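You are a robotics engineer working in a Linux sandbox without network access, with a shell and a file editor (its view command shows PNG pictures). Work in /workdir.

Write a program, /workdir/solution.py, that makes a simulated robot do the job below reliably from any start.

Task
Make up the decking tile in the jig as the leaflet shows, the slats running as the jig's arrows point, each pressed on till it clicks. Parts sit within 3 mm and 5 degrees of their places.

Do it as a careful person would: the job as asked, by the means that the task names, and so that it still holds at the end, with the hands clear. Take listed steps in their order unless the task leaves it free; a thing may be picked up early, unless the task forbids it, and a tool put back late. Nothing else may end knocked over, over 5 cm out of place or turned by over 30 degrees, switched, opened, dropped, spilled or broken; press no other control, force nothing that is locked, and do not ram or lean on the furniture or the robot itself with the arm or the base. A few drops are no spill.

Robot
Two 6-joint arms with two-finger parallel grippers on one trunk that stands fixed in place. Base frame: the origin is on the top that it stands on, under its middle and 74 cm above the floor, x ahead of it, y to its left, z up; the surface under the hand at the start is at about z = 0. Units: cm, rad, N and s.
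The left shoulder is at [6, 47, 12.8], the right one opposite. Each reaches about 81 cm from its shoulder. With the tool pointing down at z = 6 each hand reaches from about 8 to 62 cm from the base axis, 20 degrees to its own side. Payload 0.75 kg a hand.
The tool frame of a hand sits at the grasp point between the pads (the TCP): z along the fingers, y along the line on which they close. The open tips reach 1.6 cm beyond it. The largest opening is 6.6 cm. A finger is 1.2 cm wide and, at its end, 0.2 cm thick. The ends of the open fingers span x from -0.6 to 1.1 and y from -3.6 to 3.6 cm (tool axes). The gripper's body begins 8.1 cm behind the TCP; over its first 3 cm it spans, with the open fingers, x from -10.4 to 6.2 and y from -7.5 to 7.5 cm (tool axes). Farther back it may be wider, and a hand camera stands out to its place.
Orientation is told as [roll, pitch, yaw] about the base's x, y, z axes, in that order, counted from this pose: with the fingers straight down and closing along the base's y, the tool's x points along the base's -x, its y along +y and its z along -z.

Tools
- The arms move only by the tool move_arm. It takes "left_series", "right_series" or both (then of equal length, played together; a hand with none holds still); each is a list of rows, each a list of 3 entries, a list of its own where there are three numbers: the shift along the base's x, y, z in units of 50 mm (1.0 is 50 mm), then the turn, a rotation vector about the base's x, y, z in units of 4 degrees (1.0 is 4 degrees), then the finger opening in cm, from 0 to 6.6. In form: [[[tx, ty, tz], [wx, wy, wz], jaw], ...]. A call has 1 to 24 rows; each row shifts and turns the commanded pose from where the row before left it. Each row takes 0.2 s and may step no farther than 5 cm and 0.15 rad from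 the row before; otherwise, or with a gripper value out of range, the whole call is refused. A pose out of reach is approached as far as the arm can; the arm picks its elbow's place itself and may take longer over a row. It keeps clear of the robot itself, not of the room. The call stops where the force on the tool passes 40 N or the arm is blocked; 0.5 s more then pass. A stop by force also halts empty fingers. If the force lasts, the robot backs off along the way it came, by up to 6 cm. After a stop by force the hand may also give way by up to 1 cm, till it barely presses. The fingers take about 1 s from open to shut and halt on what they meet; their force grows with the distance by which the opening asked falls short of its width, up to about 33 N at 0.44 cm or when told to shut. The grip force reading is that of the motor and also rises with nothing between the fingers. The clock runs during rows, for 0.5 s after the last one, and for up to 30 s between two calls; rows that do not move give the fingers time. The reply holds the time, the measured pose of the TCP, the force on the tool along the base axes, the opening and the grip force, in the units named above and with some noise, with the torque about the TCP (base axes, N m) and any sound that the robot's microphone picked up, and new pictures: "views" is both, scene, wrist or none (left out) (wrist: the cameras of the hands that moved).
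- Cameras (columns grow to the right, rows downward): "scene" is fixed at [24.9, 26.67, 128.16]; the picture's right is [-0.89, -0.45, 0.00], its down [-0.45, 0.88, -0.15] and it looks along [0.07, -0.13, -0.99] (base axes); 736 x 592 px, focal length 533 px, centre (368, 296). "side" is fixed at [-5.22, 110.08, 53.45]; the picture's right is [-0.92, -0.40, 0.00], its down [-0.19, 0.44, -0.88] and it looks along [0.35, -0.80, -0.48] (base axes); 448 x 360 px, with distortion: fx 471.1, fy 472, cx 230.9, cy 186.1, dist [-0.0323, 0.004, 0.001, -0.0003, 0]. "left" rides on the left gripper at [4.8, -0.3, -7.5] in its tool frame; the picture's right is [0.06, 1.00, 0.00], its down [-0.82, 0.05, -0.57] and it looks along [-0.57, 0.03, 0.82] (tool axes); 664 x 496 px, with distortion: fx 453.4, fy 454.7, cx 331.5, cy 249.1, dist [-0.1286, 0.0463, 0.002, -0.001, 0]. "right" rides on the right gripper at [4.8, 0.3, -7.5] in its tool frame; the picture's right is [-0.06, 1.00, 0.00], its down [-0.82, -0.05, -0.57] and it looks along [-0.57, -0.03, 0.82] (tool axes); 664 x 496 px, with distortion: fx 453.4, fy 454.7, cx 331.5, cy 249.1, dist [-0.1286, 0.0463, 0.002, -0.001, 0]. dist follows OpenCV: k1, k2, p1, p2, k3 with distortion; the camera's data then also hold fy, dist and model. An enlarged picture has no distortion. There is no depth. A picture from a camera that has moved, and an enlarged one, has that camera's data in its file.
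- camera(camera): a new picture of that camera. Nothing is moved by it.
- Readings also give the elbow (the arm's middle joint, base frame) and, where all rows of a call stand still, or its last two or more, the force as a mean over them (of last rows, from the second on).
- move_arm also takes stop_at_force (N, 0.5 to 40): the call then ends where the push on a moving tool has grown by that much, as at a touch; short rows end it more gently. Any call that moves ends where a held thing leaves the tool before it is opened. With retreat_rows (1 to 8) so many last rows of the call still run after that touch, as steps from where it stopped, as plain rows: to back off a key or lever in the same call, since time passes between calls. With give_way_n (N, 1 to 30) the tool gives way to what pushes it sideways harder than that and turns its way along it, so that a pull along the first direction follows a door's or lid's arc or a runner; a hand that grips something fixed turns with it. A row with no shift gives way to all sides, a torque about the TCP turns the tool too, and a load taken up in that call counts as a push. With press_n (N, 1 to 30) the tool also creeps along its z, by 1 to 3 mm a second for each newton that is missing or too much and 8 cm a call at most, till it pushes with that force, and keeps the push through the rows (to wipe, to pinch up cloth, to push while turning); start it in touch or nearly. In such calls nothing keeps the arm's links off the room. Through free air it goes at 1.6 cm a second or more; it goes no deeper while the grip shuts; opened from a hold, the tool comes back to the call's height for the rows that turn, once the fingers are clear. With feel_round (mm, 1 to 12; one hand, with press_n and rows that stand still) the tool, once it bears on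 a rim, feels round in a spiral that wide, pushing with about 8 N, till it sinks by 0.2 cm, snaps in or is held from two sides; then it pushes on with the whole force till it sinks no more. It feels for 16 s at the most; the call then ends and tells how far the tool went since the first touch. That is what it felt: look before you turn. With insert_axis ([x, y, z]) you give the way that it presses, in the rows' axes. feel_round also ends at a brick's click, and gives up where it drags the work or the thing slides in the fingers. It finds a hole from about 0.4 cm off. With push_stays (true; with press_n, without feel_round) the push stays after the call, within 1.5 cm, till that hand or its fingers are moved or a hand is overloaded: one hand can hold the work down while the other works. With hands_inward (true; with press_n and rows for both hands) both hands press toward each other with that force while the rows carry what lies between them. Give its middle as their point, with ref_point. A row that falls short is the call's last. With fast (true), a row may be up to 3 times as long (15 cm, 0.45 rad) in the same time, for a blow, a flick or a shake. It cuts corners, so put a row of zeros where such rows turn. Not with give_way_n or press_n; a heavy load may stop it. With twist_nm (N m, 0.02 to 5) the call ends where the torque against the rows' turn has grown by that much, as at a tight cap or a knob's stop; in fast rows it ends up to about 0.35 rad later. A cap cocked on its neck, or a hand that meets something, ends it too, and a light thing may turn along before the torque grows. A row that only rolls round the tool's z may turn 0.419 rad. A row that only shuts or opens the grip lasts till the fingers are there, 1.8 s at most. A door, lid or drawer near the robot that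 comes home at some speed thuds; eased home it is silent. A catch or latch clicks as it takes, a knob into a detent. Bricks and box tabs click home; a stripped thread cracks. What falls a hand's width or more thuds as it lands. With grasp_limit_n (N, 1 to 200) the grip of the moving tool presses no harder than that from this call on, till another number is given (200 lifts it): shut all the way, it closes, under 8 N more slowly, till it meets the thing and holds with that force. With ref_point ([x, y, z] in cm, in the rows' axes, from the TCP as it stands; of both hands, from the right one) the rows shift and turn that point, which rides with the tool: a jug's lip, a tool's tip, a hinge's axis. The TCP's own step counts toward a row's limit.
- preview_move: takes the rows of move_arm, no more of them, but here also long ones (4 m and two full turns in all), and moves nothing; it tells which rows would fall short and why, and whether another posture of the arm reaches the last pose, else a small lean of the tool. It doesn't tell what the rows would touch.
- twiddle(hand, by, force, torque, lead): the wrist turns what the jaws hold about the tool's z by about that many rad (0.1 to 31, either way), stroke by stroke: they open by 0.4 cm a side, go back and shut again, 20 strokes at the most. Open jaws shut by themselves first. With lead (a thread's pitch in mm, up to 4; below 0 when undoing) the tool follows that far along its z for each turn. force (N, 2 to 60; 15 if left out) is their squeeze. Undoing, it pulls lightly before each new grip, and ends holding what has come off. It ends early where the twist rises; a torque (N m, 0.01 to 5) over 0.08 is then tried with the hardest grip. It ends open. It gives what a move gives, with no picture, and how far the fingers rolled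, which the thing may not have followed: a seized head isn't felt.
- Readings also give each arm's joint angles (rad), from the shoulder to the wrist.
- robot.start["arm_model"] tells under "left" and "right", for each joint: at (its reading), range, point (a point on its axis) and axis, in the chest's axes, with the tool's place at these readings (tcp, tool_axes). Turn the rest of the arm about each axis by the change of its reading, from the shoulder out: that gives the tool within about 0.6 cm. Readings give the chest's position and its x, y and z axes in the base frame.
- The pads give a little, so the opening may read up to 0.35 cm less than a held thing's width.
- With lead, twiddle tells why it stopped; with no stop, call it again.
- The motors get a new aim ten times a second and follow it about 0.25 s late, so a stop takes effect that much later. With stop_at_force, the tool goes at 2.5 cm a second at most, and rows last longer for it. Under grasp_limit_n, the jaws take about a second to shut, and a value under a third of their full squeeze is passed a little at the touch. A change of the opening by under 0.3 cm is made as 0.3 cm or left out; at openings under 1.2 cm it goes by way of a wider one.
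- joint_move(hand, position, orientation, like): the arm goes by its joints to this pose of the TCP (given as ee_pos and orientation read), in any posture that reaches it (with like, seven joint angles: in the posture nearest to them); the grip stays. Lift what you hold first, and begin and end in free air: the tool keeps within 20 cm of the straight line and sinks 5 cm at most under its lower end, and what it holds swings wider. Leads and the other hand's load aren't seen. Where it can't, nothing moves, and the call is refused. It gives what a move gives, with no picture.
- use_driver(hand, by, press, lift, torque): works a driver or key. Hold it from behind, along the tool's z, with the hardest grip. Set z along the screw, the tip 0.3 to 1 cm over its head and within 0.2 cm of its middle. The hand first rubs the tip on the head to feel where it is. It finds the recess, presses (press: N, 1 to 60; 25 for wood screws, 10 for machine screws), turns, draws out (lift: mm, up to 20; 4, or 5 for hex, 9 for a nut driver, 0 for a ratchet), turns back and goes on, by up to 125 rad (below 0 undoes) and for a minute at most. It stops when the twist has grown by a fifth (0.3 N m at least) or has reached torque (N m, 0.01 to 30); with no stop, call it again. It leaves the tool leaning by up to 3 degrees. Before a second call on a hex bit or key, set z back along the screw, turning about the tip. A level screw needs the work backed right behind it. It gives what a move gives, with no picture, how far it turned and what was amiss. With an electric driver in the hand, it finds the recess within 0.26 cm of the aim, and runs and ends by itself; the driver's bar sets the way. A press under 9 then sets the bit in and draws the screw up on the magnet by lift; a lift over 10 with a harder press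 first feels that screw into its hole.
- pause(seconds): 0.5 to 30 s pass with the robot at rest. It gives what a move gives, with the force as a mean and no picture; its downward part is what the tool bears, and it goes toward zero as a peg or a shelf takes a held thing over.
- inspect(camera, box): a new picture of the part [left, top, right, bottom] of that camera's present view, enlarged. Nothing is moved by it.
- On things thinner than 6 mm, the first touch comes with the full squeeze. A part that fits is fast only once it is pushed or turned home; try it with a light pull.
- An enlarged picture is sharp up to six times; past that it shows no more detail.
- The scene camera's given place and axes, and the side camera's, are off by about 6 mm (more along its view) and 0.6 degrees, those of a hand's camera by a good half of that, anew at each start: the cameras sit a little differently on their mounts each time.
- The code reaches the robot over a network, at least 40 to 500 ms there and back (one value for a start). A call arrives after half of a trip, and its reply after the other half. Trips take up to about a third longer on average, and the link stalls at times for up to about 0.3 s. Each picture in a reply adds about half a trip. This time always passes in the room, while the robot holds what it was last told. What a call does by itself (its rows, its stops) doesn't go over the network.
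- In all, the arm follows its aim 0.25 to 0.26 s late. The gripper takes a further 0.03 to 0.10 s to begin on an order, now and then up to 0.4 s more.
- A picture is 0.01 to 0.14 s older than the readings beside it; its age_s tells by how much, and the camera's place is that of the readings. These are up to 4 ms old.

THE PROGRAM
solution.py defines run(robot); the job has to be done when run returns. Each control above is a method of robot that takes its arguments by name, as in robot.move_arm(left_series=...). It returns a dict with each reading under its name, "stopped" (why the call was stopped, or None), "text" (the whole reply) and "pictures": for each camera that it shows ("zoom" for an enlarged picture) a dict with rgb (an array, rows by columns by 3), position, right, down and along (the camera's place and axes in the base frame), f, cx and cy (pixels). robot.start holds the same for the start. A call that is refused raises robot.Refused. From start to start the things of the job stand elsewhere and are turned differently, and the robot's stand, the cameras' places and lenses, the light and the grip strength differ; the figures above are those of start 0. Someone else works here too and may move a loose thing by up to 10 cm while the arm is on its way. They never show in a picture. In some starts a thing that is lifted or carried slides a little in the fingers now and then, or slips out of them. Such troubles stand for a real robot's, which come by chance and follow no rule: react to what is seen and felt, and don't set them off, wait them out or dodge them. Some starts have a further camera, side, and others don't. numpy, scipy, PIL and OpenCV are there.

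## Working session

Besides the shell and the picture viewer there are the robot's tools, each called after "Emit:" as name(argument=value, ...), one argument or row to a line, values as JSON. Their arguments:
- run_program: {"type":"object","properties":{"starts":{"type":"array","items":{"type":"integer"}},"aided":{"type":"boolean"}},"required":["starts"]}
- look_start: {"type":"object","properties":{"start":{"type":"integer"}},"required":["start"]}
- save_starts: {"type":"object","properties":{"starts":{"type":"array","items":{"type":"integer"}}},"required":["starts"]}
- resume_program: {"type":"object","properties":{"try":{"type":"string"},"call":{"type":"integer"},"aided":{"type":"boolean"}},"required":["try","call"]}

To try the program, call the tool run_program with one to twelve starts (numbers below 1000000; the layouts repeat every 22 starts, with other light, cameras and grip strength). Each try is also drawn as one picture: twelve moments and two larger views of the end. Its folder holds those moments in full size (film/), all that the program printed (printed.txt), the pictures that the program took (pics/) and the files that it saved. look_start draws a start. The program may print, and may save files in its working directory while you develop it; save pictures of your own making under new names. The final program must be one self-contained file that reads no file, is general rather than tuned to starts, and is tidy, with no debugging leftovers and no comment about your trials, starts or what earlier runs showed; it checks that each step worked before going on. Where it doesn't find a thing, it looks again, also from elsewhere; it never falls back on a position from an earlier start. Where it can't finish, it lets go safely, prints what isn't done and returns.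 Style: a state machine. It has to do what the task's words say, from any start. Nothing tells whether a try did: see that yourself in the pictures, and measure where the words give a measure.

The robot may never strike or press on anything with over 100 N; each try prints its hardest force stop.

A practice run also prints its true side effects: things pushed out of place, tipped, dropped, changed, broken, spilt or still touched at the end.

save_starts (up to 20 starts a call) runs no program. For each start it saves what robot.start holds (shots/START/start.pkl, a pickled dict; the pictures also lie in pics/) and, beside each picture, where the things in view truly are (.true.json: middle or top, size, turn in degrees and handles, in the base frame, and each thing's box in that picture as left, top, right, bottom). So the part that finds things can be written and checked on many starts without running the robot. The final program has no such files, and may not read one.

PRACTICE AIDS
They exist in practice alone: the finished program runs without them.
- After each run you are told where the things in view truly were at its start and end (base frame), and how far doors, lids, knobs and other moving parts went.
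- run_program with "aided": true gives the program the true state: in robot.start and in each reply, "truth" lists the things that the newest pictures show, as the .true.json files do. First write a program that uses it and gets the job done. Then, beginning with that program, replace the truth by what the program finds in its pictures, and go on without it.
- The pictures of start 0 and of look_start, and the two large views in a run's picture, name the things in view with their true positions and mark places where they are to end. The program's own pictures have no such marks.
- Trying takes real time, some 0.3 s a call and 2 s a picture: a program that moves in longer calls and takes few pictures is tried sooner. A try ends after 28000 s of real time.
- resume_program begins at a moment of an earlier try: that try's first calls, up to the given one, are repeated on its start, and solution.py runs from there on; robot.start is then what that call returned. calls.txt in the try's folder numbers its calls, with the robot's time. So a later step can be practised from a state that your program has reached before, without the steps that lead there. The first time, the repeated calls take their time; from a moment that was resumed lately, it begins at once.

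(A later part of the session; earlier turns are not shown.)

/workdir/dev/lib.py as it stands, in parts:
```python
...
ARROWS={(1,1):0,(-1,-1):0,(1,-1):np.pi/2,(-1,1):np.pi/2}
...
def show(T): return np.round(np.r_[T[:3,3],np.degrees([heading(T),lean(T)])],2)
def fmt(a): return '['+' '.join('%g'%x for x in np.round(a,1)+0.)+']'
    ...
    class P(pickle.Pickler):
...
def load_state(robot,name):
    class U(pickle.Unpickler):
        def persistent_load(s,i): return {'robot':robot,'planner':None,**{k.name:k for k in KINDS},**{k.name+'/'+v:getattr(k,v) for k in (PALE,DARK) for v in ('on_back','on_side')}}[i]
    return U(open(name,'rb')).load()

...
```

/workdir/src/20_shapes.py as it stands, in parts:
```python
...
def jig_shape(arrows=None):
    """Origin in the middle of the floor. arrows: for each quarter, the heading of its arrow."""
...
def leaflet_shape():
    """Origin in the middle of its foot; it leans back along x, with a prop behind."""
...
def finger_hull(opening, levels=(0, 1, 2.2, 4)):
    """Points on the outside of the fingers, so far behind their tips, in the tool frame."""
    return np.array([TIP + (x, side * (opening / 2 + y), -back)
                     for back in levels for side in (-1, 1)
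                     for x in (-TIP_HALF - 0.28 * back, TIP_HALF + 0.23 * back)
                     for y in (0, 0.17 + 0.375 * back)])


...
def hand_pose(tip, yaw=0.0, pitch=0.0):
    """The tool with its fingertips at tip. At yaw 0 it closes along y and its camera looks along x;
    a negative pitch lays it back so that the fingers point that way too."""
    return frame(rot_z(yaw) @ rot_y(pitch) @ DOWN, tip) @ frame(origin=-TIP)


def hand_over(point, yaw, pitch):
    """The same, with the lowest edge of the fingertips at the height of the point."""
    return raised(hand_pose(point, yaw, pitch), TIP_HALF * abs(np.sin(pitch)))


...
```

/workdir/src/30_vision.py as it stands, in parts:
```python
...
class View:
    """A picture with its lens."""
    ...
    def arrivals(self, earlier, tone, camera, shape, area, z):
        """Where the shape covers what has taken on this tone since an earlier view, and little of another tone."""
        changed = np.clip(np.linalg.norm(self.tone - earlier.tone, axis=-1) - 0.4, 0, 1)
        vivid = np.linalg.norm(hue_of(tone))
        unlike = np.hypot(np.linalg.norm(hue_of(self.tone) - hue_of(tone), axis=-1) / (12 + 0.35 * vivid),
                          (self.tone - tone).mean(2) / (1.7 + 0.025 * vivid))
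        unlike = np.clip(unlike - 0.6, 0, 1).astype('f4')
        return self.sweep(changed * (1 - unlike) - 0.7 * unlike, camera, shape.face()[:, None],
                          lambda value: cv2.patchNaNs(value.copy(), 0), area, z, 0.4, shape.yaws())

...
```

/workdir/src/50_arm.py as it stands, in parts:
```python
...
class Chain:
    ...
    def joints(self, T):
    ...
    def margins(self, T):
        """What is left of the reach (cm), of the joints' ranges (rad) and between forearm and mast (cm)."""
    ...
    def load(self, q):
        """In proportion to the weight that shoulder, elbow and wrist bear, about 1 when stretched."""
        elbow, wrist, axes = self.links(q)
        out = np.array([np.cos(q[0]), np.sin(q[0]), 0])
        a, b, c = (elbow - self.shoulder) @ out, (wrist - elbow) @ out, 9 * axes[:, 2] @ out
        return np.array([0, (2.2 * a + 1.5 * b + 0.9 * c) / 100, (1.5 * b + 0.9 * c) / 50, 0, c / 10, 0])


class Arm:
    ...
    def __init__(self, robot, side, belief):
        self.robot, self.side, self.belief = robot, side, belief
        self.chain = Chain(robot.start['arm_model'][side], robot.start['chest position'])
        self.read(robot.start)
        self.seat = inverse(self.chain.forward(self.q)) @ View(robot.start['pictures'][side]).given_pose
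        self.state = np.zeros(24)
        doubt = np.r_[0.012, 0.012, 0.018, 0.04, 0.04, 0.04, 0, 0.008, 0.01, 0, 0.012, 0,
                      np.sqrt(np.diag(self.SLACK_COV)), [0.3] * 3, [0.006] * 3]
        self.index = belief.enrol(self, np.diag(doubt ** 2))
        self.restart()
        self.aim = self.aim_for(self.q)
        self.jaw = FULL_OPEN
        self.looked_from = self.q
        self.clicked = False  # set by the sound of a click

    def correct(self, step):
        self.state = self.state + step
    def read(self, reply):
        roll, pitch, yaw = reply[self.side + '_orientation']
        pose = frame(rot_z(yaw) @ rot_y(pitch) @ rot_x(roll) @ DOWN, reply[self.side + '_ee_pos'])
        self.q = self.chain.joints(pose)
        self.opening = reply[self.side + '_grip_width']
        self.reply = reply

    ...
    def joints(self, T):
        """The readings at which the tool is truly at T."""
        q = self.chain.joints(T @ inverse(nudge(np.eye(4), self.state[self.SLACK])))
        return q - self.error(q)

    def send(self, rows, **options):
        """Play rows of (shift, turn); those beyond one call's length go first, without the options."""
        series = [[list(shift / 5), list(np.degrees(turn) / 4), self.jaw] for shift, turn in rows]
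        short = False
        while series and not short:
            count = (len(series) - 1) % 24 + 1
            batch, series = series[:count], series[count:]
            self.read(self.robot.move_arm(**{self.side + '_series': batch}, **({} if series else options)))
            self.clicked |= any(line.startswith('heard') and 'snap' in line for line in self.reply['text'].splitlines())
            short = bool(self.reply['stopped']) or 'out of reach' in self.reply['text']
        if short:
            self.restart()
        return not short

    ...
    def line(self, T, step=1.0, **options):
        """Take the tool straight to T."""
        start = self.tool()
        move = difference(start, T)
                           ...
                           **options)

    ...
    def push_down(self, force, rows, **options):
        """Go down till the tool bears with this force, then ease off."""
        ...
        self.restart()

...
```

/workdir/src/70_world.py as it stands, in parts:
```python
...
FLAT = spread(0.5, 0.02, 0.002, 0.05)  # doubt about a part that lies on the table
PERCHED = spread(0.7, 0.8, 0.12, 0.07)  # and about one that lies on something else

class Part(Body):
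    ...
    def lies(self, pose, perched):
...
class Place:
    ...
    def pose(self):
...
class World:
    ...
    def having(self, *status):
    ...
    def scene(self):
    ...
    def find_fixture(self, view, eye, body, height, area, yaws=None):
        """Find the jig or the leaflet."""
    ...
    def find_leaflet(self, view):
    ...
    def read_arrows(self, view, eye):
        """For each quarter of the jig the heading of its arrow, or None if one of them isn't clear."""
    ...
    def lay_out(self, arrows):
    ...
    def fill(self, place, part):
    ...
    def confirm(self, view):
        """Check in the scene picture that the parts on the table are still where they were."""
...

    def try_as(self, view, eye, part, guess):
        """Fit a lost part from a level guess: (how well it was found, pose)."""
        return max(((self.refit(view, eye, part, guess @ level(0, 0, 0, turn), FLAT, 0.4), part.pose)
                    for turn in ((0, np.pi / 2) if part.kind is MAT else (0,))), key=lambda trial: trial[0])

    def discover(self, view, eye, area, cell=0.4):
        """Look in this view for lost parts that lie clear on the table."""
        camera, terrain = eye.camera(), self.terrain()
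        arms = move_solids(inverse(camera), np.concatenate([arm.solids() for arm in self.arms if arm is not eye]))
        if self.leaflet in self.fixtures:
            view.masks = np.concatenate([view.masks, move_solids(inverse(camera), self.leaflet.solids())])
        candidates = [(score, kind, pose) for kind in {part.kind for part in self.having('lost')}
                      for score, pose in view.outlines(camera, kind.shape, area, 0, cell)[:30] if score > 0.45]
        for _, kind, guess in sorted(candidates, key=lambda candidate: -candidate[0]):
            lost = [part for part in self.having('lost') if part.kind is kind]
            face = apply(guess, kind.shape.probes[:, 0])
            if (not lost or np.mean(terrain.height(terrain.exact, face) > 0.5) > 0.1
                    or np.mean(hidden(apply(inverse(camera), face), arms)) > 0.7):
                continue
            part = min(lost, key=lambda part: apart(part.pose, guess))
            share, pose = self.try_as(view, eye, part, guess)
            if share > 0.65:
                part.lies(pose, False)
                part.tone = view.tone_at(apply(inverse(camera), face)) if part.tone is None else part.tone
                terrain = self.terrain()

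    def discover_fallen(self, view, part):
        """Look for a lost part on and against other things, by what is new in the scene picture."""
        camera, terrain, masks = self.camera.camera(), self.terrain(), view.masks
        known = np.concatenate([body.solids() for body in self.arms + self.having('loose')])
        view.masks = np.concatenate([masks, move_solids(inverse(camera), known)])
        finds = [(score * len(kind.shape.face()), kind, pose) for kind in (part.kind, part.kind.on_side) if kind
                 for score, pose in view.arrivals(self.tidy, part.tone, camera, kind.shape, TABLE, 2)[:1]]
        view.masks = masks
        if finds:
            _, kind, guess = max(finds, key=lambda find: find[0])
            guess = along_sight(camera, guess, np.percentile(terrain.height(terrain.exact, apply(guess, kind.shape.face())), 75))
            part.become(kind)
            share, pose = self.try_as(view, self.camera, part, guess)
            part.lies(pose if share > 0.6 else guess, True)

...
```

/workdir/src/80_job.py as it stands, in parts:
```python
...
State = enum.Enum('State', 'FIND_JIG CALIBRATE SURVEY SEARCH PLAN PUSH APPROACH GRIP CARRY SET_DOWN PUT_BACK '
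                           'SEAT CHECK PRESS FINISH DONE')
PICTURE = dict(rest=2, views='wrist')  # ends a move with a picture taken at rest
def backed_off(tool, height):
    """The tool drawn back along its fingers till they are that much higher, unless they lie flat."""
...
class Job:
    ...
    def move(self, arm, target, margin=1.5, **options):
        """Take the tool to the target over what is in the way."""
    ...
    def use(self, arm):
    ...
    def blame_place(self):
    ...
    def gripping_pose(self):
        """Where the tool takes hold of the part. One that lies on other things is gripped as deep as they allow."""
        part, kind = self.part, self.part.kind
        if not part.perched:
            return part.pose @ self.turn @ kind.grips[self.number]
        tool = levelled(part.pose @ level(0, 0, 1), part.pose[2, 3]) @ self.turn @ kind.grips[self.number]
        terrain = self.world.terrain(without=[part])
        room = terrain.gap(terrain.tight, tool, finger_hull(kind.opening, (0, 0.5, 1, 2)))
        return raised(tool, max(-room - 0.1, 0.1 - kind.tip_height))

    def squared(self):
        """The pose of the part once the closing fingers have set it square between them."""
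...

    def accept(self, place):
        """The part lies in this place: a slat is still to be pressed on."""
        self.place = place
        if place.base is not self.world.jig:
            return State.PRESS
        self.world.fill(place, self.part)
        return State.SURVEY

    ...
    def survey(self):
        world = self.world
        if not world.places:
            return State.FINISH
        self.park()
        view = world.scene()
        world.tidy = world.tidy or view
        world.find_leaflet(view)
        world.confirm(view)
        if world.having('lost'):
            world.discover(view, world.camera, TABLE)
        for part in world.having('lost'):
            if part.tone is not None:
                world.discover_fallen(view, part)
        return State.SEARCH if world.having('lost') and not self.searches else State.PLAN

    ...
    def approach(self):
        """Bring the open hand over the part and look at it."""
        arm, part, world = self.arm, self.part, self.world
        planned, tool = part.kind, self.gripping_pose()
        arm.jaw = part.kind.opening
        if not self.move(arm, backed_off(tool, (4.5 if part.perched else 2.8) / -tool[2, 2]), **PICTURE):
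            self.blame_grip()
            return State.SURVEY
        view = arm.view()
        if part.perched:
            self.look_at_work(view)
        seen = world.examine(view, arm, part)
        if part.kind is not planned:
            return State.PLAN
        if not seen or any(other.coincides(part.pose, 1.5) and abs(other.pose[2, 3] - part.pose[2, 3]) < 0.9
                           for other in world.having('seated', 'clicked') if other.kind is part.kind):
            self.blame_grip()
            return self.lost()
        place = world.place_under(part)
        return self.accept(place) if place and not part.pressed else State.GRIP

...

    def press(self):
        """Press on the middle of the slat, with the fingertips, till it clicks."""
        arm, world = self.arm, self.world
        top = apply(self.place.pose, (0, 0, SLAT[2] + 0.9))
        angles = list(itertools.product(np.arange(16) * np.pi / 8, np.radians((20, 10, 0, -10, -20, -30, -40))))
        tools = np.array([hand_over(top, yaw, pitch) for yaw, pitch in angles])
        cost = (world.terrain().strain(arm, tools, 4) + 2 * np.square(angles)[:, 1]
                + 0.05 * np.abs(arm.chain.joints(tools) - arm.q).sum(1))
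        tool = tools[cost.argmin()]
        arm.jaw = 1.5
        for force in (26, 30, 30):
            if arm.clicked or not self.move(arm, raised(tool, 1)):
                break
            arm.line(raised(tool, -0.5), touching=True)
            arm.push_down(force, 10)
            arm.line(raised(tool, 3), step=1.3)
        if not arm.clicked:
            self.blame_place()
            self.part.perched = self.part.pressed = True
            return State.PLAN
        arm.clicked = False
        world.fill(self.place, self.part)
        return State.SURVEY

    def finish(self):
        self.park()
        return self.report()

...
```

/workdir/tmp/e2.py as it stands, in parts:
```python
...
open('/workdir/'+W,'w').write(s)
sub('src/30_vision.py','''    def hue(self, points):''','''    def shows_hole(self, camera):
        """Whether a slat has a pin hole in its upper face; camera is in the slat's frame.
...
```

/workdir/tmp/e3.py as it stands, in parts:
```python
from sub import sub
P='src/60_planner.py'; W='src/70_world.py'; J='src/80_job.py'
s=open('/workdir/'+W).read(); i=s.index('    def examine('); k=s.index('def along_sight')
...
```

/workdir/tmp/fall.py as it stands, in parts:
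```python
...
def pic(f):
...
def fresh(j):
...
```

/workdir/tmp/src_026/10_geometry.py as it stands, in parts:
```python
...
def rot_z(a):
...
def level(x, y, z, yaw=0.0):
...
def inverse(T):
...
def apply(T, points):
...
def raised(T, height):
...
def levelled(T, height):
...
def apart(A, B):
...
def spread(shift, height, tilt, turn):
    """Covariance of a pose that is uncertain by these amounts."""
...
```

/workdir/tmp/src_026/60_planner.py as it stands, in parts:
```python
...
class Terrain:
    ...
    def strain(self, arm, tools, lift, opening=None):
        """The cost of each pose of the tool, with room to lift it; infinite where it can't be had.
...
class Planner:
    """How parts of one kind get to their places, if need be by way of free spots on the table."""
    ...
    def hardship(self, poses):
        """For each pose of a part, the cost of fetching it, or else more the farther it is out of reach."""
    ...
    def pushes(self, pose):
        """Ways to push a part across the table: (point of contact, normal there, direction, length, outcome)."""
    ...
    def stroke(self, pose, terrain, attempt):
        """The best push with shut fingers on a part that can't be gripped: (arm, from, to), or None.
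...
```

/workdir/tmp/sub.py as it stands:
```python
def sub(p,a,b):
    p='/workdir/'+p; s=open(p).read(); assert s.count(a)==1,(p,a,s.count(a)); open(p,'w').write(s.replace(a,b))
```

```bash
cd /workdir/tmp && cat > e1.py <<'E'
from sub import sub
sub('src/70_world.py','''    def try_as(self, view, eye, part, guess):''','''    def try_as(self, view, eye, part, guess, doubt):''')
sub('src/70_world.py','''guess @ level(0, 0, 0, turn), FLAT, 0.4)''','''guess @ level(0, 0, 0, turn), doubt, 0.4)''')
sub('src/70_world.py','''self.try_as(view, eye, part, guess)''','''self.try_as(view, eye, part, guess, FLAT)''')
sub('src/70_world.py','''self.try_as(view, self.camera, part, guess)''','''self.try_as(view, self.camera, part, guess, PERCHED)''')
sub('src/70_world.py','''part.lies(pose if share > 0.6 else guess, True)''','''part.lies(levelled(pose, max(pose[2, 3], 0)) if share > 0.6 else guess, True)''')
sub('src/70_world.py','''spread(0.7, 0.8, 0.12, 0.07)''','''spread(0.7, 0.8, 0.12, 0.1)''')
E
python e1.py; cd ..; python tmp/fall.py '026*' | cut -c1-110
```

```text
026_start10 39 joiner0 fallen  [44.6 14.2 2.3] err [-0.6 0.2 0.5 0.2] 1.9s
026_start10 128 mat1 fallen  [29.6 13.9 4.7] err [-1.1 0 -0.3 -0.4] 2.4s
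026_start12 135 mat4 fallen  [43.6 3.8 4] err [0 0.5 -1.2 0.3] 1.5s
026_start12 262 pale8 fallen  [42.3 14.6 4.2] err [-0.4 0.4 -0.4 -0.1] 1.4s
026_start12 410 dark11 clear  [36.3 -24.1 0.9] err [-1 12.1 0 36] 0.4s
026_start12 464 dark13 fallen  [42.4 7.8 5.6] err [-0.5 0.4 0.1 -0.1] 1.0s
026_start13 153 pale6 fallen  [34.3 0.4 4.3] err [1 -0.4 -0.4 -0.2] 1.5s
026_start13 265 pale7 fallen  [45.2 -5.1 3] err [1.1 -0.8 0.3 -6.2] 1.4s
026_start13 339 pale5 fallen  [43.8 16.3 3.9] err [0.9 0.1 -0.2 -0.8] 1.3s
026_start13 363 dark9 fallen  [31.3 -0.4 3.9] err [0.7 -0.3 0 -0.1] 1.3s
026_start13 392 dark10 clear  [36 -8.6 2.2] err [0.9 -0.3 -1.3 -2.6] 0.4s
026_start13 679 dark14 fallen  [40 4.2 5.6] err [0.2 1.4 0 -10] 1.0s
026_start15 73 mat2 clear  [35.4 28.8 2.6] err [1 -0.2 -1.5 0.1] 0.7s
026_start15 113 mat3 fallen  [31.6 4 3.3] err [0.4 -0.3 -0.4 -0.4] 2.6s
026_start15 537 dark13 fallen  [44.3 22.2 3.9] err [0.3 -0.2 0.2 0.9] 1.0s
026_start17 132 mat1 clear  [19.4 18 2.4] err [0.3 -0.3 -1.3 1.2] 0.6s
026_start17 217 pale6 fallen  [43.1 -13.5 3.4] err [0 -0.3 0.2 -0.4] 1.4s
026_start17 384 dark10 fallen  [38.8 -15.4 2.9] err [0 0 0.4 -8.2] 1.1s
026_start17 502 dark15 fallen  [32.3 -17.7 3.3] err [1 -0.6 -2.3 -8.4] 1.0s
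026_start19 65 mat1 fallen  [25.9 28.9 2.4] err [0.5 0 -0.1 -0.1] 3.3s
026_start19 99 mat2 fallen  [41.1 26 2.9] err [0.9 -0.1 -1 0.6] 2.7s
026_start19 129 mat3 fallen  [41.3 25.6 3] err [1.3 -0.2 -1.7 5.7] 2.9s
026_start19 313 dark10 fallen  [22.4 -7 1.9] err [0.5 -0.2 -0.9 2.4] 1.2s
026_start19 407 dark12 fallen  [29.8 3.9 3.8] err [7.5 -4.5 0 8.5] 1.1s
026_start19 621 dark16 fallen  [22.6 -4 4.2] err [0.5 -0.1 -1.3 -6.3] 1.0s
/026_start7 72 mat2 fallen  [36.5 34.8 1.1] err [-1.6 -1.7 1.6 12.6] 3.7s
/026_start7 123 mat4 fallen  [29.8 14.3 4.7] err [0 0.1 0.5 0.2] 3.0s
/026_start9 288 pale6 fallen  [31.8 -6 2.7] err [0.1 0.2 -0.2 2.3] 1.3s
/026_start9 567 dark16 fallen  [31.3 -0.4 3.8] err [-2.6 2 2.1 29.1] 1.2s
```

```bash
cd /workdir/tmp && cat > e1.py <<'E'
from sub import sub
sub('src/30_vision.py',"np.clip(unlike - 0.6, 0, 1).astype('f4')","np.minimum(unlike / 1.6, 1).astype('f4')")
sub('src/30_vision.py',"changed * (1 - unlike) - 0.7 * unlike,","changed * (1 - unlike) - 0.5 * unlike ** 3,")
E
python e1.py; cd ..; python tmp/fall.py '026*' | cut -c1-110 | grep "679\|621\|407\|LOST\|SIDE\| 72 \|mat\|567\|464"
```

```text
026_start10 128 mat1 fallen  [29.6 13.9 4.7] err [-1.1 0 -0.3 -0.4] 2.1s
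026_start12 135 mat4 fallen  [43.6 3.8 4] err [0 0.5 -1.2 0.3] 1.2s
026_start12 464 dark13 fallen  [42.4 7.8 5.6] err [-0.5 0.4 0.1 -0.1] 1.0s
026_start13 679 dark14 fallen  [40 4.2 5.6] err [0.8 -0.3 -0.1 -0.3] 1.0s
026_start15 73 mat2 clear  [35.4 28.8 2.6] err [1 -0.2 -1.5 0.1] 0.7s
026_start15 113 mat3 fallen  [31.6 4 3.3] err [0.4 -0.3 -0.4 -0.4] 2.7s
026_start17 132 mat1 clear  [19.4 18 2.4] err [0.3 -0.3 -1.3 1.2] 0.6s
026_start19 65 mat1 fallen  [25.9 28.9 2.4] err [0.4 0 0 -0.1] 3.3s
026_start19 99 mat2 fallen  [41.1 26 2.9] err [0.9 -0.1 -1 0.6] 2.7s
026_start19 129 mat3 fallen  [41.3 25.6 3] err [1.3 -0.2 -1.7 5.7] 2.7s
026_start19 407 dark12 fallen  [29.8 3.9 3.8] err [7.4 -4.5 0.1 6.9] 1.1s
026_start19 621 dark16 fallen  [22.6 -4 4.2] err [0.5 -0.1 -1.3 -6.3] 1.0s
/026_start7 72 mat2 fallen  [36.5 34.8 1.1] err [-1.6 -1.7 1.6 12.6] 3.6s
/026_start7 123 mat4 fallen  [29.8 14.3 4.7] err [0 0.1 0.5 0.2] 2.9s
/026_start9 567 dark16 fallen  [31.3 -0.4 3.8] err [-2.6 2 2.1 29.1] 1.1s
```

```bash
cd /workdir/tmp && cat > e1.py <<'E'
from sub import sub
sub('src/50_arm.py','''        self.clicked = False  # set by the sound of a click
''','''        self.clicked = False  # set by the sound of a click
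        self.pops = []  # where the tool was when something was heard to come loose
''')
sub('src/50_arm.py','''            self.clicked |= any(line.startswith('heard') and 'snap' in line for line in self.reply['text'].splitlines())
''','''            sounds = ' '.join(line for line in self.reply['text'].splitlines() if line.startswith('heard'))
            self.clicked |= 'snap' in sounds
            self.pops += [self.tool()] * ('pop' in sounds)
''')
sub('src/80_job.py','''        room = terrain.gap(terrain.tight, tool, finger_hull(kind.opening, (0, 0.5, 1, 2)))
        return raised(tool, max(-room - 0.1, 0.1 - kind.tip_height))
''','''        room = min(terrain.gap(terrain.tight, tool, finger_hull(opening, (0, 0.5, 1, 2)))
                   for opening in (kind.opening, kind.width + 0.4))
        return raised(tool, max(min(kind.tip_height, 0.15) - room, 0.1 - kind.tip_height))
''')
sub('src/80_job.py','''        if part.perched:
            part.put(self.squared(), PERCHED / 4)
''','''        part.put(self.squared(), PERCHED / 4 if part.perched else FIXED)
''')
sub('src/80_job.py','''        if not self.move(arm, backed_off(tool, (4.5 if part.perched else 2.8) / -tool[2, 2]), **PICTURE):''',
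'''        height = 2.8 if not (part.perched or part.strayed) else 8 if part.surcharge.any() and self.moves % 2 else 4.5
        if not self.move(arm, backed_off(tool, height / -tool[2, 2]), **PICTURE):''')
sub('src/80_job.py','''        if not world.places:
            return State.FINISH
''','''        if not world.places:
            return State.FIRM_UP
''')
sub('src/80_job.py','''        return State.SEARCH if world.having('lost') and not self.searches else State.PLAN''',
'''        in_the_way = any(part.perched for part in world.having('loose'))
        return State.SEARCH if world.having('lost') and not self.searches and not in_the_way else State.PLAN''')
sub('src/80_job.py',"'SEAT CHECK PRESS FINISH DONE'","'SEAT CHECK PRESS FIRM_UP FINISH DONE'")
s=open('/workdir/src/80_job.py').read()
old=s[s.index("    def press(self):"):s.index("    def finish(self):")]
s=s.replace(old,'''    def press(self):
        """Press the slat on till it clicks; if it doesn't, it is taken up again."""
        if not self.press_on(self.place, (26, 30, 30)):
            self.blame_place()
            self.part.perched = self.part.pressed = True
            return State.PLAN
        self.world.fill(self.place, self.part)
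        return State.SURVEY

    def firm_up(self):
        """Press once more on the slats near which something was heard to come loose."""
        pops = [pop for arm in self.world.arms for pop in arm.pops]
        for part in self.world.having('clicked'):
            if any(apart(part.pose, pop) < 10 for pop in pops):
                self.press_on(part.place, (28,))
        return State.FINISH

''')
s=s.replace('''    def accept(self, place):''','''    def press_on(self, place, forces):
        """Press on the middle of the slat in this place with the fingertips. Returns whether it has clicked."""
        top, terrain = apply(place.pose, (0, 0, SLAT[2] + 0.9)), self.world.terrain()
        angles = list(itertools.product(np.arange(16) * np.pi / 8, np.radians((20, 10, 0, -10, -20, -30, -40))))
        tools = np.array([hand_over(top, yaw, pitch) for yaw, pitch in angles])
        cost = np.array([terrain.strain(arm, tools, 4) + 2 * np.square(angles)[:, 1] + 3 * (arm is not self.arm)
                         + 0.05 * np.abs(arm.chain.joints(tools) - arm.q).sum(1) for arm in self.world.arms])
        side, way = np.unravel_index(cost.argmin(), cost.shape)
        arm, tool = self.world.arms[side], tools[way]
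        if not self.arm.clicked:
            self.use(arm)
            arm.jaw, arm.clicked = 1.5, False
        for force in forces:
            if self.arm.clicked or not self.move(arm, raised(tool, 1)):
                break
            arm.line(raised(tool, -0.5), touching=True)
            arm.push_down(force, 10)
            arm.line(raised(tool, 3), step=1.3)
        clicked, self.arm.clicked = self.arm.clicked, False
        return clicked

    def accept(self, place):''')
open('/workdir/src/80_job.py','w').write(s)
E
python e1.py; cd ..; cat > tmp/det.py <<'E'
import sys,json; sys.path.insert(0,'/workdir/dev')
import os; os.environ['OMP_NUM_THREADS']=os.environ['OPENBLAS_NUM_THREADS']='1'
from lib import *
K={'corner joiner':JOINER,'tile mat':MAT,'dark slat':DARK,'pale slat':PALE}
class Fake:
    def __init__(s,n):
        s.start=pickle.load(open(f'/workdir/shots/{n}/start.pkl','rb')); s.d=pickle.load(open(f'/workdir/surv/{n}.pkl','rb'))
        s.truth=[(K[t['name']],level(*t['centre'][:2],0,np.radians(t['yaw']))) for t in s.d['truth']]
    def camera(s,camera): return s.d
def world(n):
    r=Fake(n); w=World(r); v=w.scene()
    for arm in w.arms:
        waist = np.sign(arm.chain.shoulder[1]) * np.radians(60)
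        arm.q=arm.joints(hand_pose((*(arm.chain.shoulder + 21 * rot_z(waist)[:, 0])[:2], 22), waist))
    w.find_leaflet(v); a=w.find_fixture(v,w.camera,w.jig,JIG_FLOOR,TABLE,np.radians(np.arange(-45,45,5)))
    ar=w.read_arrows(v,w.camera); w.lay_out(ar); w.discover(v,w.camera,TABLE)
    return r,w,v,(a,ar==ARROWS or ar)
if __name__=='__main__':
  for s in list(map(int,sys.argv[1:])) or range(20):
    t=time.time(); r,w,v,ok=world(s); t=time.time()-t
    err=[min(apart(T,p.pose) for p in w.having('loose') if p.kind is k) for k,T in r.truth]
    n=len(w.having('loose')); t2=time.time(); w.confirm(v)
    print(s,ok,fmt(show(w.jig.pose)),n,len(w.having('loose')),'err %.2f  %.1fs %.1fs'%(max(err),t,time.time()-t2))
E
python tmp/det.py
cat > tmp/first.py <<'E'
"""redo the first survey of earlier runs"""
import sys; g=sys.argv[1]; exec(open('/workdir/tmp/fall.py').read().split('ims=[]')[0])
for run in sorted(glob.glob('/workdir/runs/'+g)):
    plans=sorted(int(f.split('ck')[-1][:-5]) for f in glob.glob(run+'/ck*P.pkl'))
    if not plans: continue
    j,_,_=load_state(None,run+'/ck%dP.pkl'%plans[0]); w=j.world; v=View(pic(sorted(glob.glob(run+'/pics/*_scene.png'))[3])); w.jig.shape=jig_shape(ARROWS); w.leaflet.shape=leaflet_shape()
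    old=[(p.kind,p.pose) for p in w.having('loose')]
    for p in w.parts: p.status='lost'; p.tone=None; p.shape=p.kind.shape
    w.discover(v,w.camera,TABLE); n=len(w.having('loose')); 
    print(run[-11:],n,'%.1f'%max(min(apart(T,p.pose) for k,T in old if p.kind is k) for p in w.having('loose')),end='; ')
E
python tmp/first.py '02[46]*'
```

```text
0 (True, True) [37.1 11 1.4 1.1 0] 17 17 err 1.69  2.6s 0.2s
1 (True, True) [37.3 10.2 1.4 0.4 0] 17 17 err 0.74  2.5s 0.2s
2 (True, True) [37.2 -0.6 1.4 0.3 0] 17 17 err 1.16  2.5s 0.3s
3 (True, True) [36.5 10.8 1.4 -0.1 0] 17 17 err 1.51  2.4s 0.2s
4 (True, True) [39 9.8 1.4 0.3 0] 17 17 err 1.92  2.5s 0.3s
5 (True, True) [38.4 10.6 1.4 0.6 0] 17 17 err 1.88  2.7s 0.2s
6 (True, True) [35.6 9 1.4 -0.1 0] 17 17 err 2.41  2.7s 0.2s
7 (True, True) [38.2 9.3 1.4 -0.1 0] 17 17 err 1.43  2.6s 0.2s
8 (True, True) [38.3 10 1.4 -0.2 0] 17 17 err 1.03  2.7s 0.2s
9 (True, True) [37.6 9.4 1.4 0.9 0] 17 17 err 1.31  2.5s 0.2s
10 (True, True) [38.3 8.8 1.4 -0.1 0] 17 17 err 1.81  2.7s 0.2s
11 (True, True) [39.1 -0.1 1.4 0.2 0] 17 17 err 1.88  2.7s 0.2s
12 (True, True) [37.4 10.4 1.4 0.8 0] 17 17 err 1.05  2.7s 0.3s
13 (True, True) [36.6 8.1 1.4 -0.3 0] 17 17 err 2.70  2.9s 0.3s
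14 (True, True) [35 -9.9 1.4 0.1 0] 17 17 err 3.06  2.8s 0.3s
15 (True, True) [37.8 10.4 1.4 -0.2 0.1] 17 17 err 1.07  2.8s 0.3s
16 (True, True) [37.2 0.8 1.4 0.2 0] 17 17 err 1.23  2.7s 0.2s
17 (True, True) [36.5 2 1.4 0.3 0] 17 17 err 2.64  2.5s 0.2s
18 (True, True) [36.9 -5.9 1.4 0 0] 17 17 err 1.50  2.5s 0.2s
19 (True, True) [26.5 9.5 1.4 -0.1 0.1] 17 17 err 1.41  2.6s 0.2s
/024_start1 17 0.0; 024_start11 17 0.0; 024_start14 17 0.0; 024_start16 17 0.0; 024_start18 17 0.0; 024_start19 17 0.0; /024_start4 17 0.0; /024_start5 17 0.0; /024_start6 17 0.0; /024_start8 17 0.0; 026_start10 17 0.0; 026_start12 17 0.0; 026_start13 17 0.0; 026_start15 17 0.0; 026_start17 17 0.0; 026_start19 17 0.0; /026_start7 17 0.0; /026_start9 17 18.9; 
```

```bash
cd /workdir && cat > tmp/t3.py <<'E'
import sys; exec(open('/workdir/tmp/fall.py').read().split('ims=[]')[0])
run='/workdir/runs/024_start5'; f=sorted(glob.glob(run+'/ck*P.pkl'),key=os.path.getmtime)[-1]
j,_,_=load_state(None,f); w=j.world; fresh(j); w.leaflet.shape=leaflet_shape()
print(f,fmt(show(w.leaflet.pose)),[fmt(show(p.pose)) for p in w.having('loose')], [a.chain.shoulder for a in w.arms], w.arms[1].chain.upper,w.arms[1].chain.fore,w.arms[1].chain.hand)
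E
python tmp/t3.py; python - <<'E'
import cv2,glob
a=cv2.imread(sorted(glob.glob('/workdir/runs/024_start5/pics/*_scene.png'))[3]); b=cv2.imread('/workdir/shots/27/pics/000_scene.png')
import numpy as np
cv2.imwrite('/workdir/tmp/a.png',np.hstack([a,b]))
E
python - <<'E'
import json
for s in (5,27):
    t=json.load(open(f'/workdir/shots/{s}/pics/000_scene.true.json')); t=t['things'] if isinstance(t,dict) else t
    print([(x['name'],x.get('centre',x.get('top')),x.get('yaw')) for x in t if x.get('centre',x.get('top'))[0]>55])
E
```

```text
/workdir/runs/024_start5/ck252P.pkl [61.6 15.2 0 3.1 0.3] ['[44.2 3.8 1.5 89.7 0.4]', '[55.9 1.5 0 89.6 0]', '[50.8 -15.2 0 92.4 0]', '[42.2 -33.8 0 102.2 0]', '[31.9 -22.4 0 84.1 0]', '[13.6 -25.2 0 80.1 0]', '[18.6 5 0 123.6 0]', '[61.3 -36.8 0 151.6 0]', '[40.9 -18.6 0 77.5 0]', '[75.6 -14.9 0 109.9 0]', '[22.6 -36.8 0 169.7 0]', '[23.7 -25.5 0 110.5 0]', '[57.1 -13.8 0 83.9 0]'] [array([ 5.99, 46.99, 12.8 ]), array([  5.99, -47.01,  12.8 ])] 30.588581202795268 30.00128163929001 19.98238724477133
[('dark slat', [56.5, -13.7, 0.9], -97.0), ('pale slat', [55.5, 1.4, 0.9], 90.0), ('dark slat', [60.7, -36.5, 0.9], 151.0)]
[('dark slat', [56.5, -13.7, 0.9], -97.0), ('pale slat', [55.5, 1.4, 0.9], 90.0), ('dark slat', [60.7, -36.5, 0.9], 151.0)]
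```

View /workdir/tmp/a.png

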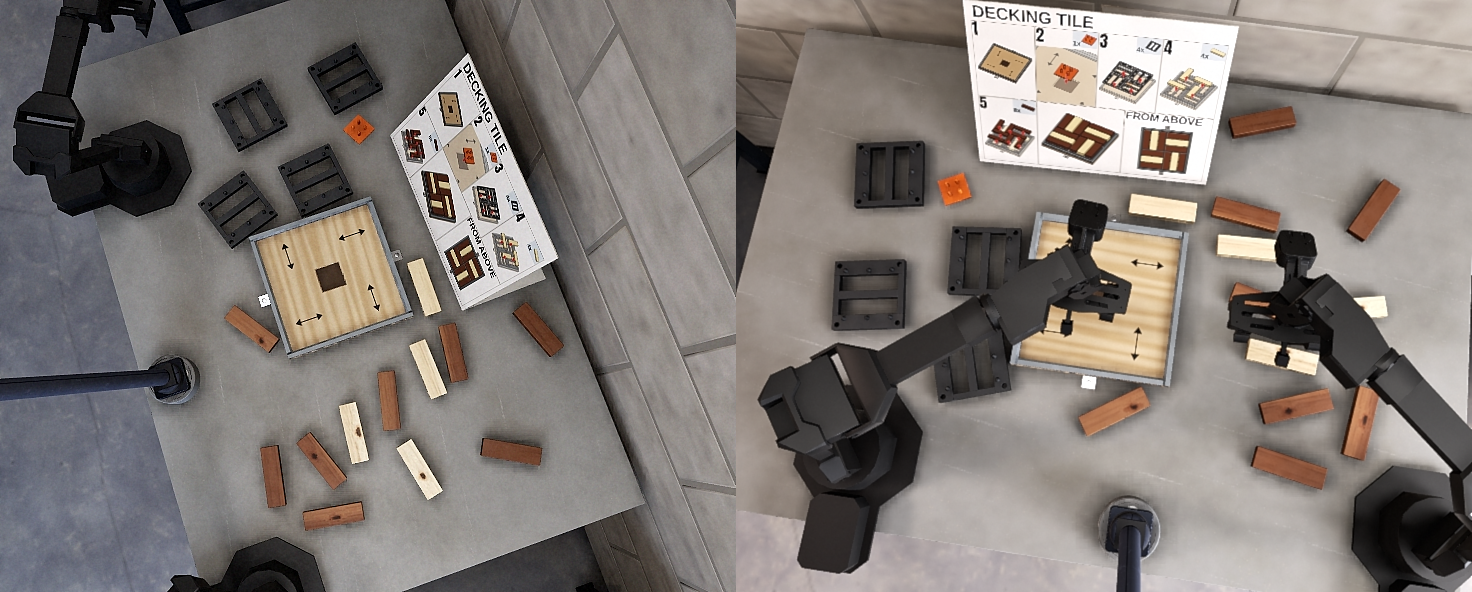

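```bash
cd /workdir && cat > tmp/t3.py <<'E'
import sys; exec(open('/workdir/tmp/fall.py').read().split('ims=[]')[0])
run='/workdir/runs/024_start5'; f=sorted(glob.glob(run+'/ck*P.pkl'),key=os.path.getmtime)[-1]
j,_,_=load_state(None,f); w=j.world; fresh(j); w.leaflet.shape=leaflet_shape()
p=max(w.having('loose'),key=lambda p:p.pose[0,3])
for q in w.having('loose'):
    if q is not p: q.status='lost'
places=[x for x in w.places if x.kind is DARK]
pl=Planner(w.terrain(without=[p]),w.arms,DARK,places); sh=w.arms[1].chain.shoulder
pu=list(pl.pushes(p.pose)); h=pl.hardship(np.array([p.pose]+[x[-1] for x in pu])); print(h[0],len(pu))
for g,(c,n,d,l,m) in sorted(zip(h[0]-h[1:],pu),key=lambda o:-o[0]):
    r=np.linalg.norm((c-sh)[:2]); loc=apply(inverse(p.pose),c)
    if r<77.5 and g>-.5: print('%.2f'%g,'contact',fmt(loc),'r %.1f'%r,'dir %.0f'%np.degrees(np.arctan2(d[1],d[0])),l,fmt(show(m)))
print(pl.stroke(p.pose,w.terrain(),1))
E
python tmp/t3.py
```

```text
59.232060328111196 205
5.03 contact [6 1.1 1.8] r 76.4 dir -87 7 [78 -20.1 0 135.8 0]
4.79 contact [6 0.4 1.8] r 77.1 dir -87 7 [77.8 -20.8 0 130.4 0]
2.78 contact [-6 1.1 1.8] r 75.4 dir 147 2 [75 -13.8 0 100.6 0]
2.73 contact [-6 0.4 1.8] r 76.1 dir 147 2 [74.8 -13.7 0 101.6 0]
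2.72 contact [-6 -1.1 1.8] r 77.5 dir 147 2 [74.5 -13.6 0 104 0]
2.70 contact [-6 -0.4 1.8] r 76.8 dir 147 2 [74.7 -13.6 0 102.7 0]
1.66 contact [4.3 1.8 1.8] r 75.4 dir 37 4 [77 -13.5 0 84.3 0]
1.61 contact [4.3 1.8 1.8] r 75.4 dir 20 7 [79 -13.8 0 65.8 0]
1.60 contact [6 0.4 1.8] r 77.1 dir -87 4 [76.8 -18.4 0 120 0]
1.54 contact [6 0.4 1.8] r 77.1 dir -33 4 [77.4 -17.5 0 94.3 0]
1.36 contact [6 1.1 1.8] r 76.4 dir -87 4 [76.9 -18.1 0 122.9 0]
1.33 contact [6 0.4 1.8] r 77.1 dir -107 2 [75.8 -16.4 0 118.3 0]
1.19 contact [-6 -1.1 1.8] r 77.5 dir 127 2 [74.6 -13.3 0 108.3 0]
1.15 contact [6 1.1 1.8] r 76.4 dir -107 2 [75.9 -16.3 0 119.3 0]
1.05 contact [4.3 1.8 1.8] r 75.4 dir 57 2 [75.9 -13.8 0 97.6 0]
1.05 contact [6 0.4 1.8] r 77.1 dir -53 7 [78.4 -20.9 0 95.8 0]
1.03 contact [-6 -0.4 1.8] r 76.8 dir 127 2 [74.7 -13.2 0 106.8 0]
1.00 contact [4.3 1.8 1.8] r 75.4 dir 3 7 [79.6 -15.8 0 69.1 0]
0.94 contact [-6 0.4 1.8] r 76.1 dir 127 2 [74.9 -13.2 0 105.4 0]
0.91 contact [-6 1.1 1.8] r 75.4 dir 127 2 [75 -13.3 0 104 0]
0.85 contact [4.3 1.8 1.8] r 75.4 dir 20 4 [77.7 -14.6 0 84.9 0]
0.59 contact [-6 -1.1 1.8] r 77.5 dir 110 2 [74.8 -13.2 0 112.2 0]
0.51 contact [-6 -1.1 1.8] r 77.5 dir 93 2 [75 -13.3 0 115.9 0]
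0.47 contact [4.3 1.8 1.8] r 75.4 dir 37 2 [76.4 -14.3 0 97 0]
0.45 contact [6 0.4 1.8] r 77.1 dir -87 2 [76.2 -16.7 0 114.5 0]
0.12 contact [6 0.4 1.8] r 77.1 dir -33 2 [76.6 -16.3 0 102.7 0]
0.10 contact [6 1.1 1.8] r 76.4 dir -87 2 [76.3 -16.6 0 115.9 0]
0.03 contact [-6 -1.1 1.8] r 77.5 dir 73 2 [75.4 -13.6 0 119.3 0]
0.02 contact [-6 -0.4 1.8] r 76.8 dir 93 2 [75.1 -13.2 0 114.5 0]
-0.03 contact [6 0.4 1.8] r 77.1 dir -53 4 [77.4 -18.4 0 103 0]
-0.03 contact [-6 -0.4 1.8] r 76.8 dir 110 2 [74.9 -13.1 0 110.7 0]
-0.04 contact [6 0.4 1.8] r 77.1 dir -70 2 [76.4 -16.8 0 110.7 0]
-0.10 contact [6 1.1 1.8] r 76.4 dir -33 4 [77.8 -17.6 0 97 0]
-0.11 contact [2.6 1.8 1.8] r 75.2 dir 57 2 [76.3 -13.8 0 97.8 0]
-0.15 contact [6 0.4 1.8] r 77.1 dir -53 2 [76.6 -16.6 0 106.8 0]
-0.16 contact [6 0.4 1.8] r 77.1 dir -70 4 [77.2 -18.6 0 111.7 0]
-0.18 contact [4.3 1.8 1.8] r 75.4 dir 20 2 [76.7 -14.8 0 97.8 0]
-0.25 contact [-6 -0.4 1.8] r 76.8 dir 73 2 [75.5 -13.4 0 118.3 0]
-0.33 contact [4.3 1.8 1.8] r 75.4 dir 3 4 [78.2 -15.7 0 88.1 0]
-0.41 contact [6 0.4 1.8] r 77.1 dir -70 7 [78.4 -21.4 0 113.5 0]
-0.47 contact [-6 0.4 1.8] r 76.1 dir 110 2 [75 -13 0 109.2 0]
None
```

```bash
cd /workdir && cat >> tmp/t3.py <<'E'
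arm=w.arms[1]; T=w.terrain(); print(arm.chain.low,arm.chain.high,arm.chain.crook)
g,(contact,normal,direction,length,m)=sorted(zip(h[0]-h[1:],pu),key=lambda o:-o[0])[2]
for yaw in (0,15,30,45):
  for pitch,share in ((-46,.25),(-52,.25),(-46,.55),(-52,.55),(-56,.55)):
    H=hand_over((0,0,share*1.8),np.radians(yaw),np.radians(pitch)); F=apply(H,finger_hull(0,np.arange(0,5,.25)))
    k=np.where(F[:,2]<contact[2],F@normal,-np.inf).argmax(); S=H.copy(); S[:2,3]+=(contact-1.05*direction-F[k])[:2]
    print(yaw,pitch,share,'tip r %.1f'%np.linalg.norm((apply(S,TIP)-sh)[:2]),'F',fmt(F[k]),np.round(arm.chain.margins(S),2),'body %.2f'%T.gap(T.tight,S,BODY_HULL),'fing %.2f'%T.gap(T.tight,S,finger_hull(.6)),T.strain(arm,S[None],1.6,1.2))
E
python tmp/t3.py | tail -21
```

```text
[-1.12 -1.82  0.03 -3.05  0.12 -3.05] [1.33 1.22 3.11 3.05 2.2  3.05] 0.19608798828020954
0 -46 0.25 tip r 82.0 F [-2.3 -1 1.6] [-7.75 -0.11 35.98] body -14.90 fing 0.45 [inf]
0 -52 0.25 tip r 82.8 F [-3.1 -1.3 1.8] [-7.19 -0.13 35.82] body -15.35 fing 0.42 [inf]
0 -46 0.55 tip r 81.0 F [-1.4 -0.6 1.7] [-6.83 -0.1  35.95] body -10.70 fing 0.39 [inf]
0 -52 0.55 tip r 81.5 F [-1.9 -0.8 1.8] [-5.96 -0.12 35.77] body -13.06 fing 0.96 [inf]
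0 -56 0.55 tip r 81.8 F [-2.2 -0.9 1.7] [-5.43 -0.14 35.66] body -12.85 fing 0.70 [inf]
15 -46 0.25 tip r 81.9 F [-2 -1.6 1.6] [-6.33 -0.1  36.74] body -12.09 fing 0.45 [inf]
15 -52 0.25 tip r 82.7 F [-2.7 -2.1 1.8] [-5.61 -0.13 36.64] body -11.92 fing 0.42 [inf]
15 -46 0.55 tip r 81.0 F [-1.2 -1 1.7] [-5.42 -0.1  36.78] body -11.31 fing 0.39 [inf]
15 -52 0.55 tip r 81.5 F [-1.7 -1.3 1.8] [-4.39 -0.12 36.69] body -10.01 fing 0.96 [inf]
15 -56 0.55 tip r 81.7 F [-1.9 -1.5 1.7] [-3.75 -0.14 36.63] body -8.81 fing 0.70 [inf]
30 -46 0.25 tip r 81.8 F [-2.5 -0.3 1.6] [-6.17 -0.1  37.85] body 1.87 fing 0.45 [inf]
30 -52 0.25 tip r 82.6 F [-3.3 -0.4 1.8] [-5.42 -0.13 37.92] body 0.85 fing 0.42 [inf]
30 -46 0.55 tip r 80.9 F [-1.6 -0.2 1.7] [-5.28 -0.1  37.81] body 2.41 fing 0.39 [inf]
30 -52 0.55 tip r 81.4 F [-2.1 -0.3 1.8] [-4.22 -0.12 37.87] body 1.39 fing 0.96 [inf]
30 -56 0.55 tip r 81.7 F [-2.4 -0.3 1.7] [-3.57 -0.14 37.9 ] body 0.70 fing 0.70 [inf]
45 -46 0.25 tip r 82.0 F [-2.4 -0.9 1.6] [-7.41 -0.11 38.36] body 1.87 fing 0.45 [inf]
45 -52 0.25 tip r 82.8 F [-3.1 -1.3 1.8] [-6.81 -0.13 38.45] body 0.85 fing 0.42 [inf]
45 -46 0.55 tip r 81.0 F [-1.5 -0.6 1.7] [-6.48 -0.1  38.37] body 2.41 fing 0.39 [inf]
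45 -52 0.55 tip r 81.5 F [-2 -0.8 1.8] [-5.58 -0.12 38.46] body 1.39 fing 0.96 [inf]
45 -56 0.55 tip r 81.8 F [-2.2 -0.9 1.7] [-5.01 -0.14 38.51] body 0.70 fing 0.70 [inf]
```

```bash
cd /workdir && grep -h -A6 ">> push" runs/02[346]*/log.txt | grep -E "push|==" | cut -c1-140 | head -40
```

```text
  >> push [7.6 -14.5 0 89 0] right pitch 30 yaw -15 from [2.9 -19.4 0.7] to [10.6 -17.1 0.7]
  == dark9 [13.1 -12.2 0 104.3 0] right pitch 20 off [0 0 0.9] 
  >> push [8.8 -30.9 0 83 0] right pitch -25 yaw 150 from [4.7 -26.3 0.7] to [12.9 -27.3 0.7]
  == dark16 [13.5 -31.7 0 47.7 0] right pitch 0 off [0 0 0.8] 
  >> push [32.5 -26.2 0 0.4 0] right pitch 0 yaw 105 from [40.1 -25.1 0.4] to [36.1 -28.1 0.4]
  == pale7 [29.6 -27 0 169.6 0] right pitch 10 off [1.5 0 0.4] 
  >> push [68.6 -47 0 74 0] right pitch 30 yaw 165 from [73.3 -47.9 0.7] to [65 -48.1 0.7]
  == dark15 [62 -47.1 0 74 0] right pitch 10 off [0 0 0.8] 
  >> push [11.9 -13 0 85.6 0] right pitch -25 yaw 150 from [7.6 -12.2 0.7] to [15.5 -10.4 0.7]
  == dark9 [18.5 -11.5 0 83.1 0] left pitch 20 off [1.5 0 0.9] 
  >> push [71.6 -41.5 0 102.6 0] right pitch -38 yaw 15 from [76 -38.7 0.8] to [68.1 -40.5 0.7]
  == dark13 [66 -42.8 0 106.5 0] right pitch -30 off [0 0 1] 
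  >> push [3.3 -27.3 0 68.1 0] right pitch -38 yaw 165 from [0.6 -20.5 0.8] to [7 -25.7 0.8]
  == dark16 [6.6 -31.1 0 41.3 0] right pitch 20 off [0 0 0.9] 
  >> push [-0.2 25.8 0 53.6 0] left pitch -38 yaw -165 from [0.2 22 1.1] to [6.7 26.8 1.1]
  == mat4 [4.3 29.2 0 69.6 0] left pitch 20 off [0 0 0.5] 
  >> push [-1.8 -23.8 0 104.9 0] right pitch -52 yaw 180 from [-5.7 -29.5 1.4] to [2.4 -27.4 1.4]
  >> push [-1.8 -23.8 0 104.9 0] right pitch -52 yaw 180 from [-5.2 -29.4 1.4] to [2.4 -27.4 1.4]
  >> push [-1.8 -23.8 0 104.9 0] right pitch -52 yaw 180 from [-5.4 -29.5 1.4] to [2.4 -27.4 1.4]
  >> push [-1.8 -23.8 0 104.9 0] right pitch -52 yaw 180 from [-5.7 -29.5 1.4] to [2.4 -27.4 1.4]
  >> push [-1.8 -23.8 0 104.9 0] right pitch -52 yaw 180 from [-5.2 -29.4 1.4] to [2.4 -27.4 1.4]
  >> push [-1.8 -23.8 0 104.9 0] right pitch -52 yaw 180 from [-5.4 -29.5 1.4] to [2.4 -27.4 1.4]
  >> push [-1.8 -23.8 0 104.9 0] right pitch -52 yaw 180 from [-5.7 -29.5 1.4] to [2.4 -27.4 1.4]
  >> push [-1.8 -23.8 0 104.9 0] right pitch -52 yaw 180 from [-5.2 -29.4 1.4] to [2.4 -27.4 1.4]
  >> push [-1.8 -23.8 0 104.9 0] right pitch -52 yaw 180 from [-5.4 -29.5 1.4] to [2.4 -27.4 1.4]
  >> push [-1.8 -23.8 0 104.9 0] right pitch -52 yaw 180 from [-5.7 -29.5 1.4] to [2.4 -27.4 1.4]
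  >> push [-1.8 -23.8 0 104.9 0] right pitch -52 yaw 180 from [-5.2 -29.4 1.4] to [2.4 -27.4 1.4]
  >> push [-1.8 -23.8 0 104.9 0] right pitch -52 yaw 180 from [-5.4 -29.5 1.4] to [2.4 -27.4 1.4]
  >> push [-1.8 -23.8 0 104.9 0] right pitch -52 yaw 180 from [-5.7 -29.5 1.4] to [2.4 -27.4 1.4]
  >> push [-1.8 -23.8 0 104.9 0] right pitch -52 yaw 180 from [-5.2 -29.4 1.4] to [2.4 -27.4 1.4]
  >> push [-1.8 -23.8 0 104.9 0] right pitch -52 yaw 180 from [-5.4 -29.5 1.4] to [2.4 -27.4 1.4]
  >> push [-1.8 -23.8 0 104.9 0] right pitch -52 yaw 180 from [-5.7 -29.5 1.4] to [2.4 -27.4 1.4]
  >> push [73.3 -21.8 0 120.7 0] right pitch -46 yaw 15 from [68.7 -16.1 1.3] to [70.6 -23.9 1.3]
  >> push [75.8 -25.1 0 133.9 0] right pitch -52 yaw 30 from [73.1 -17.6 1.4] to [73.7 -22.8 1.4]
  >> push [77.4 -27.7 0 135.3 0] right pitch -56 yaw 30 from [77.2 -20.8 1.4] to [76.2 -28.5 1.4]
  >> push [77.1 -32.6 0 141 0] right pitch -52 yaw 30 from [78.1 -27.2 1.4] to [73.1 -33.4 1.4]
  == pale6 [75 -36.1 0 170.6 0] right pitch -38 off [0 0 0.7] 
  >> push [3.4 -16.9 0 99.3 0] right pitch -38 yaw 165 from [-0.7 -22.8 0.7] to [5 -16.7 0.7]
  == dark9 [7.9 -12.2 0 100 0] right pitch -44 off [-3 0 1.1] 
  >> push [66 -24.4 0 121.1 0] right pitch -38 yaw 15 from [69.8 -21.1 0.7] to [62 -23.1 0.7]
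```

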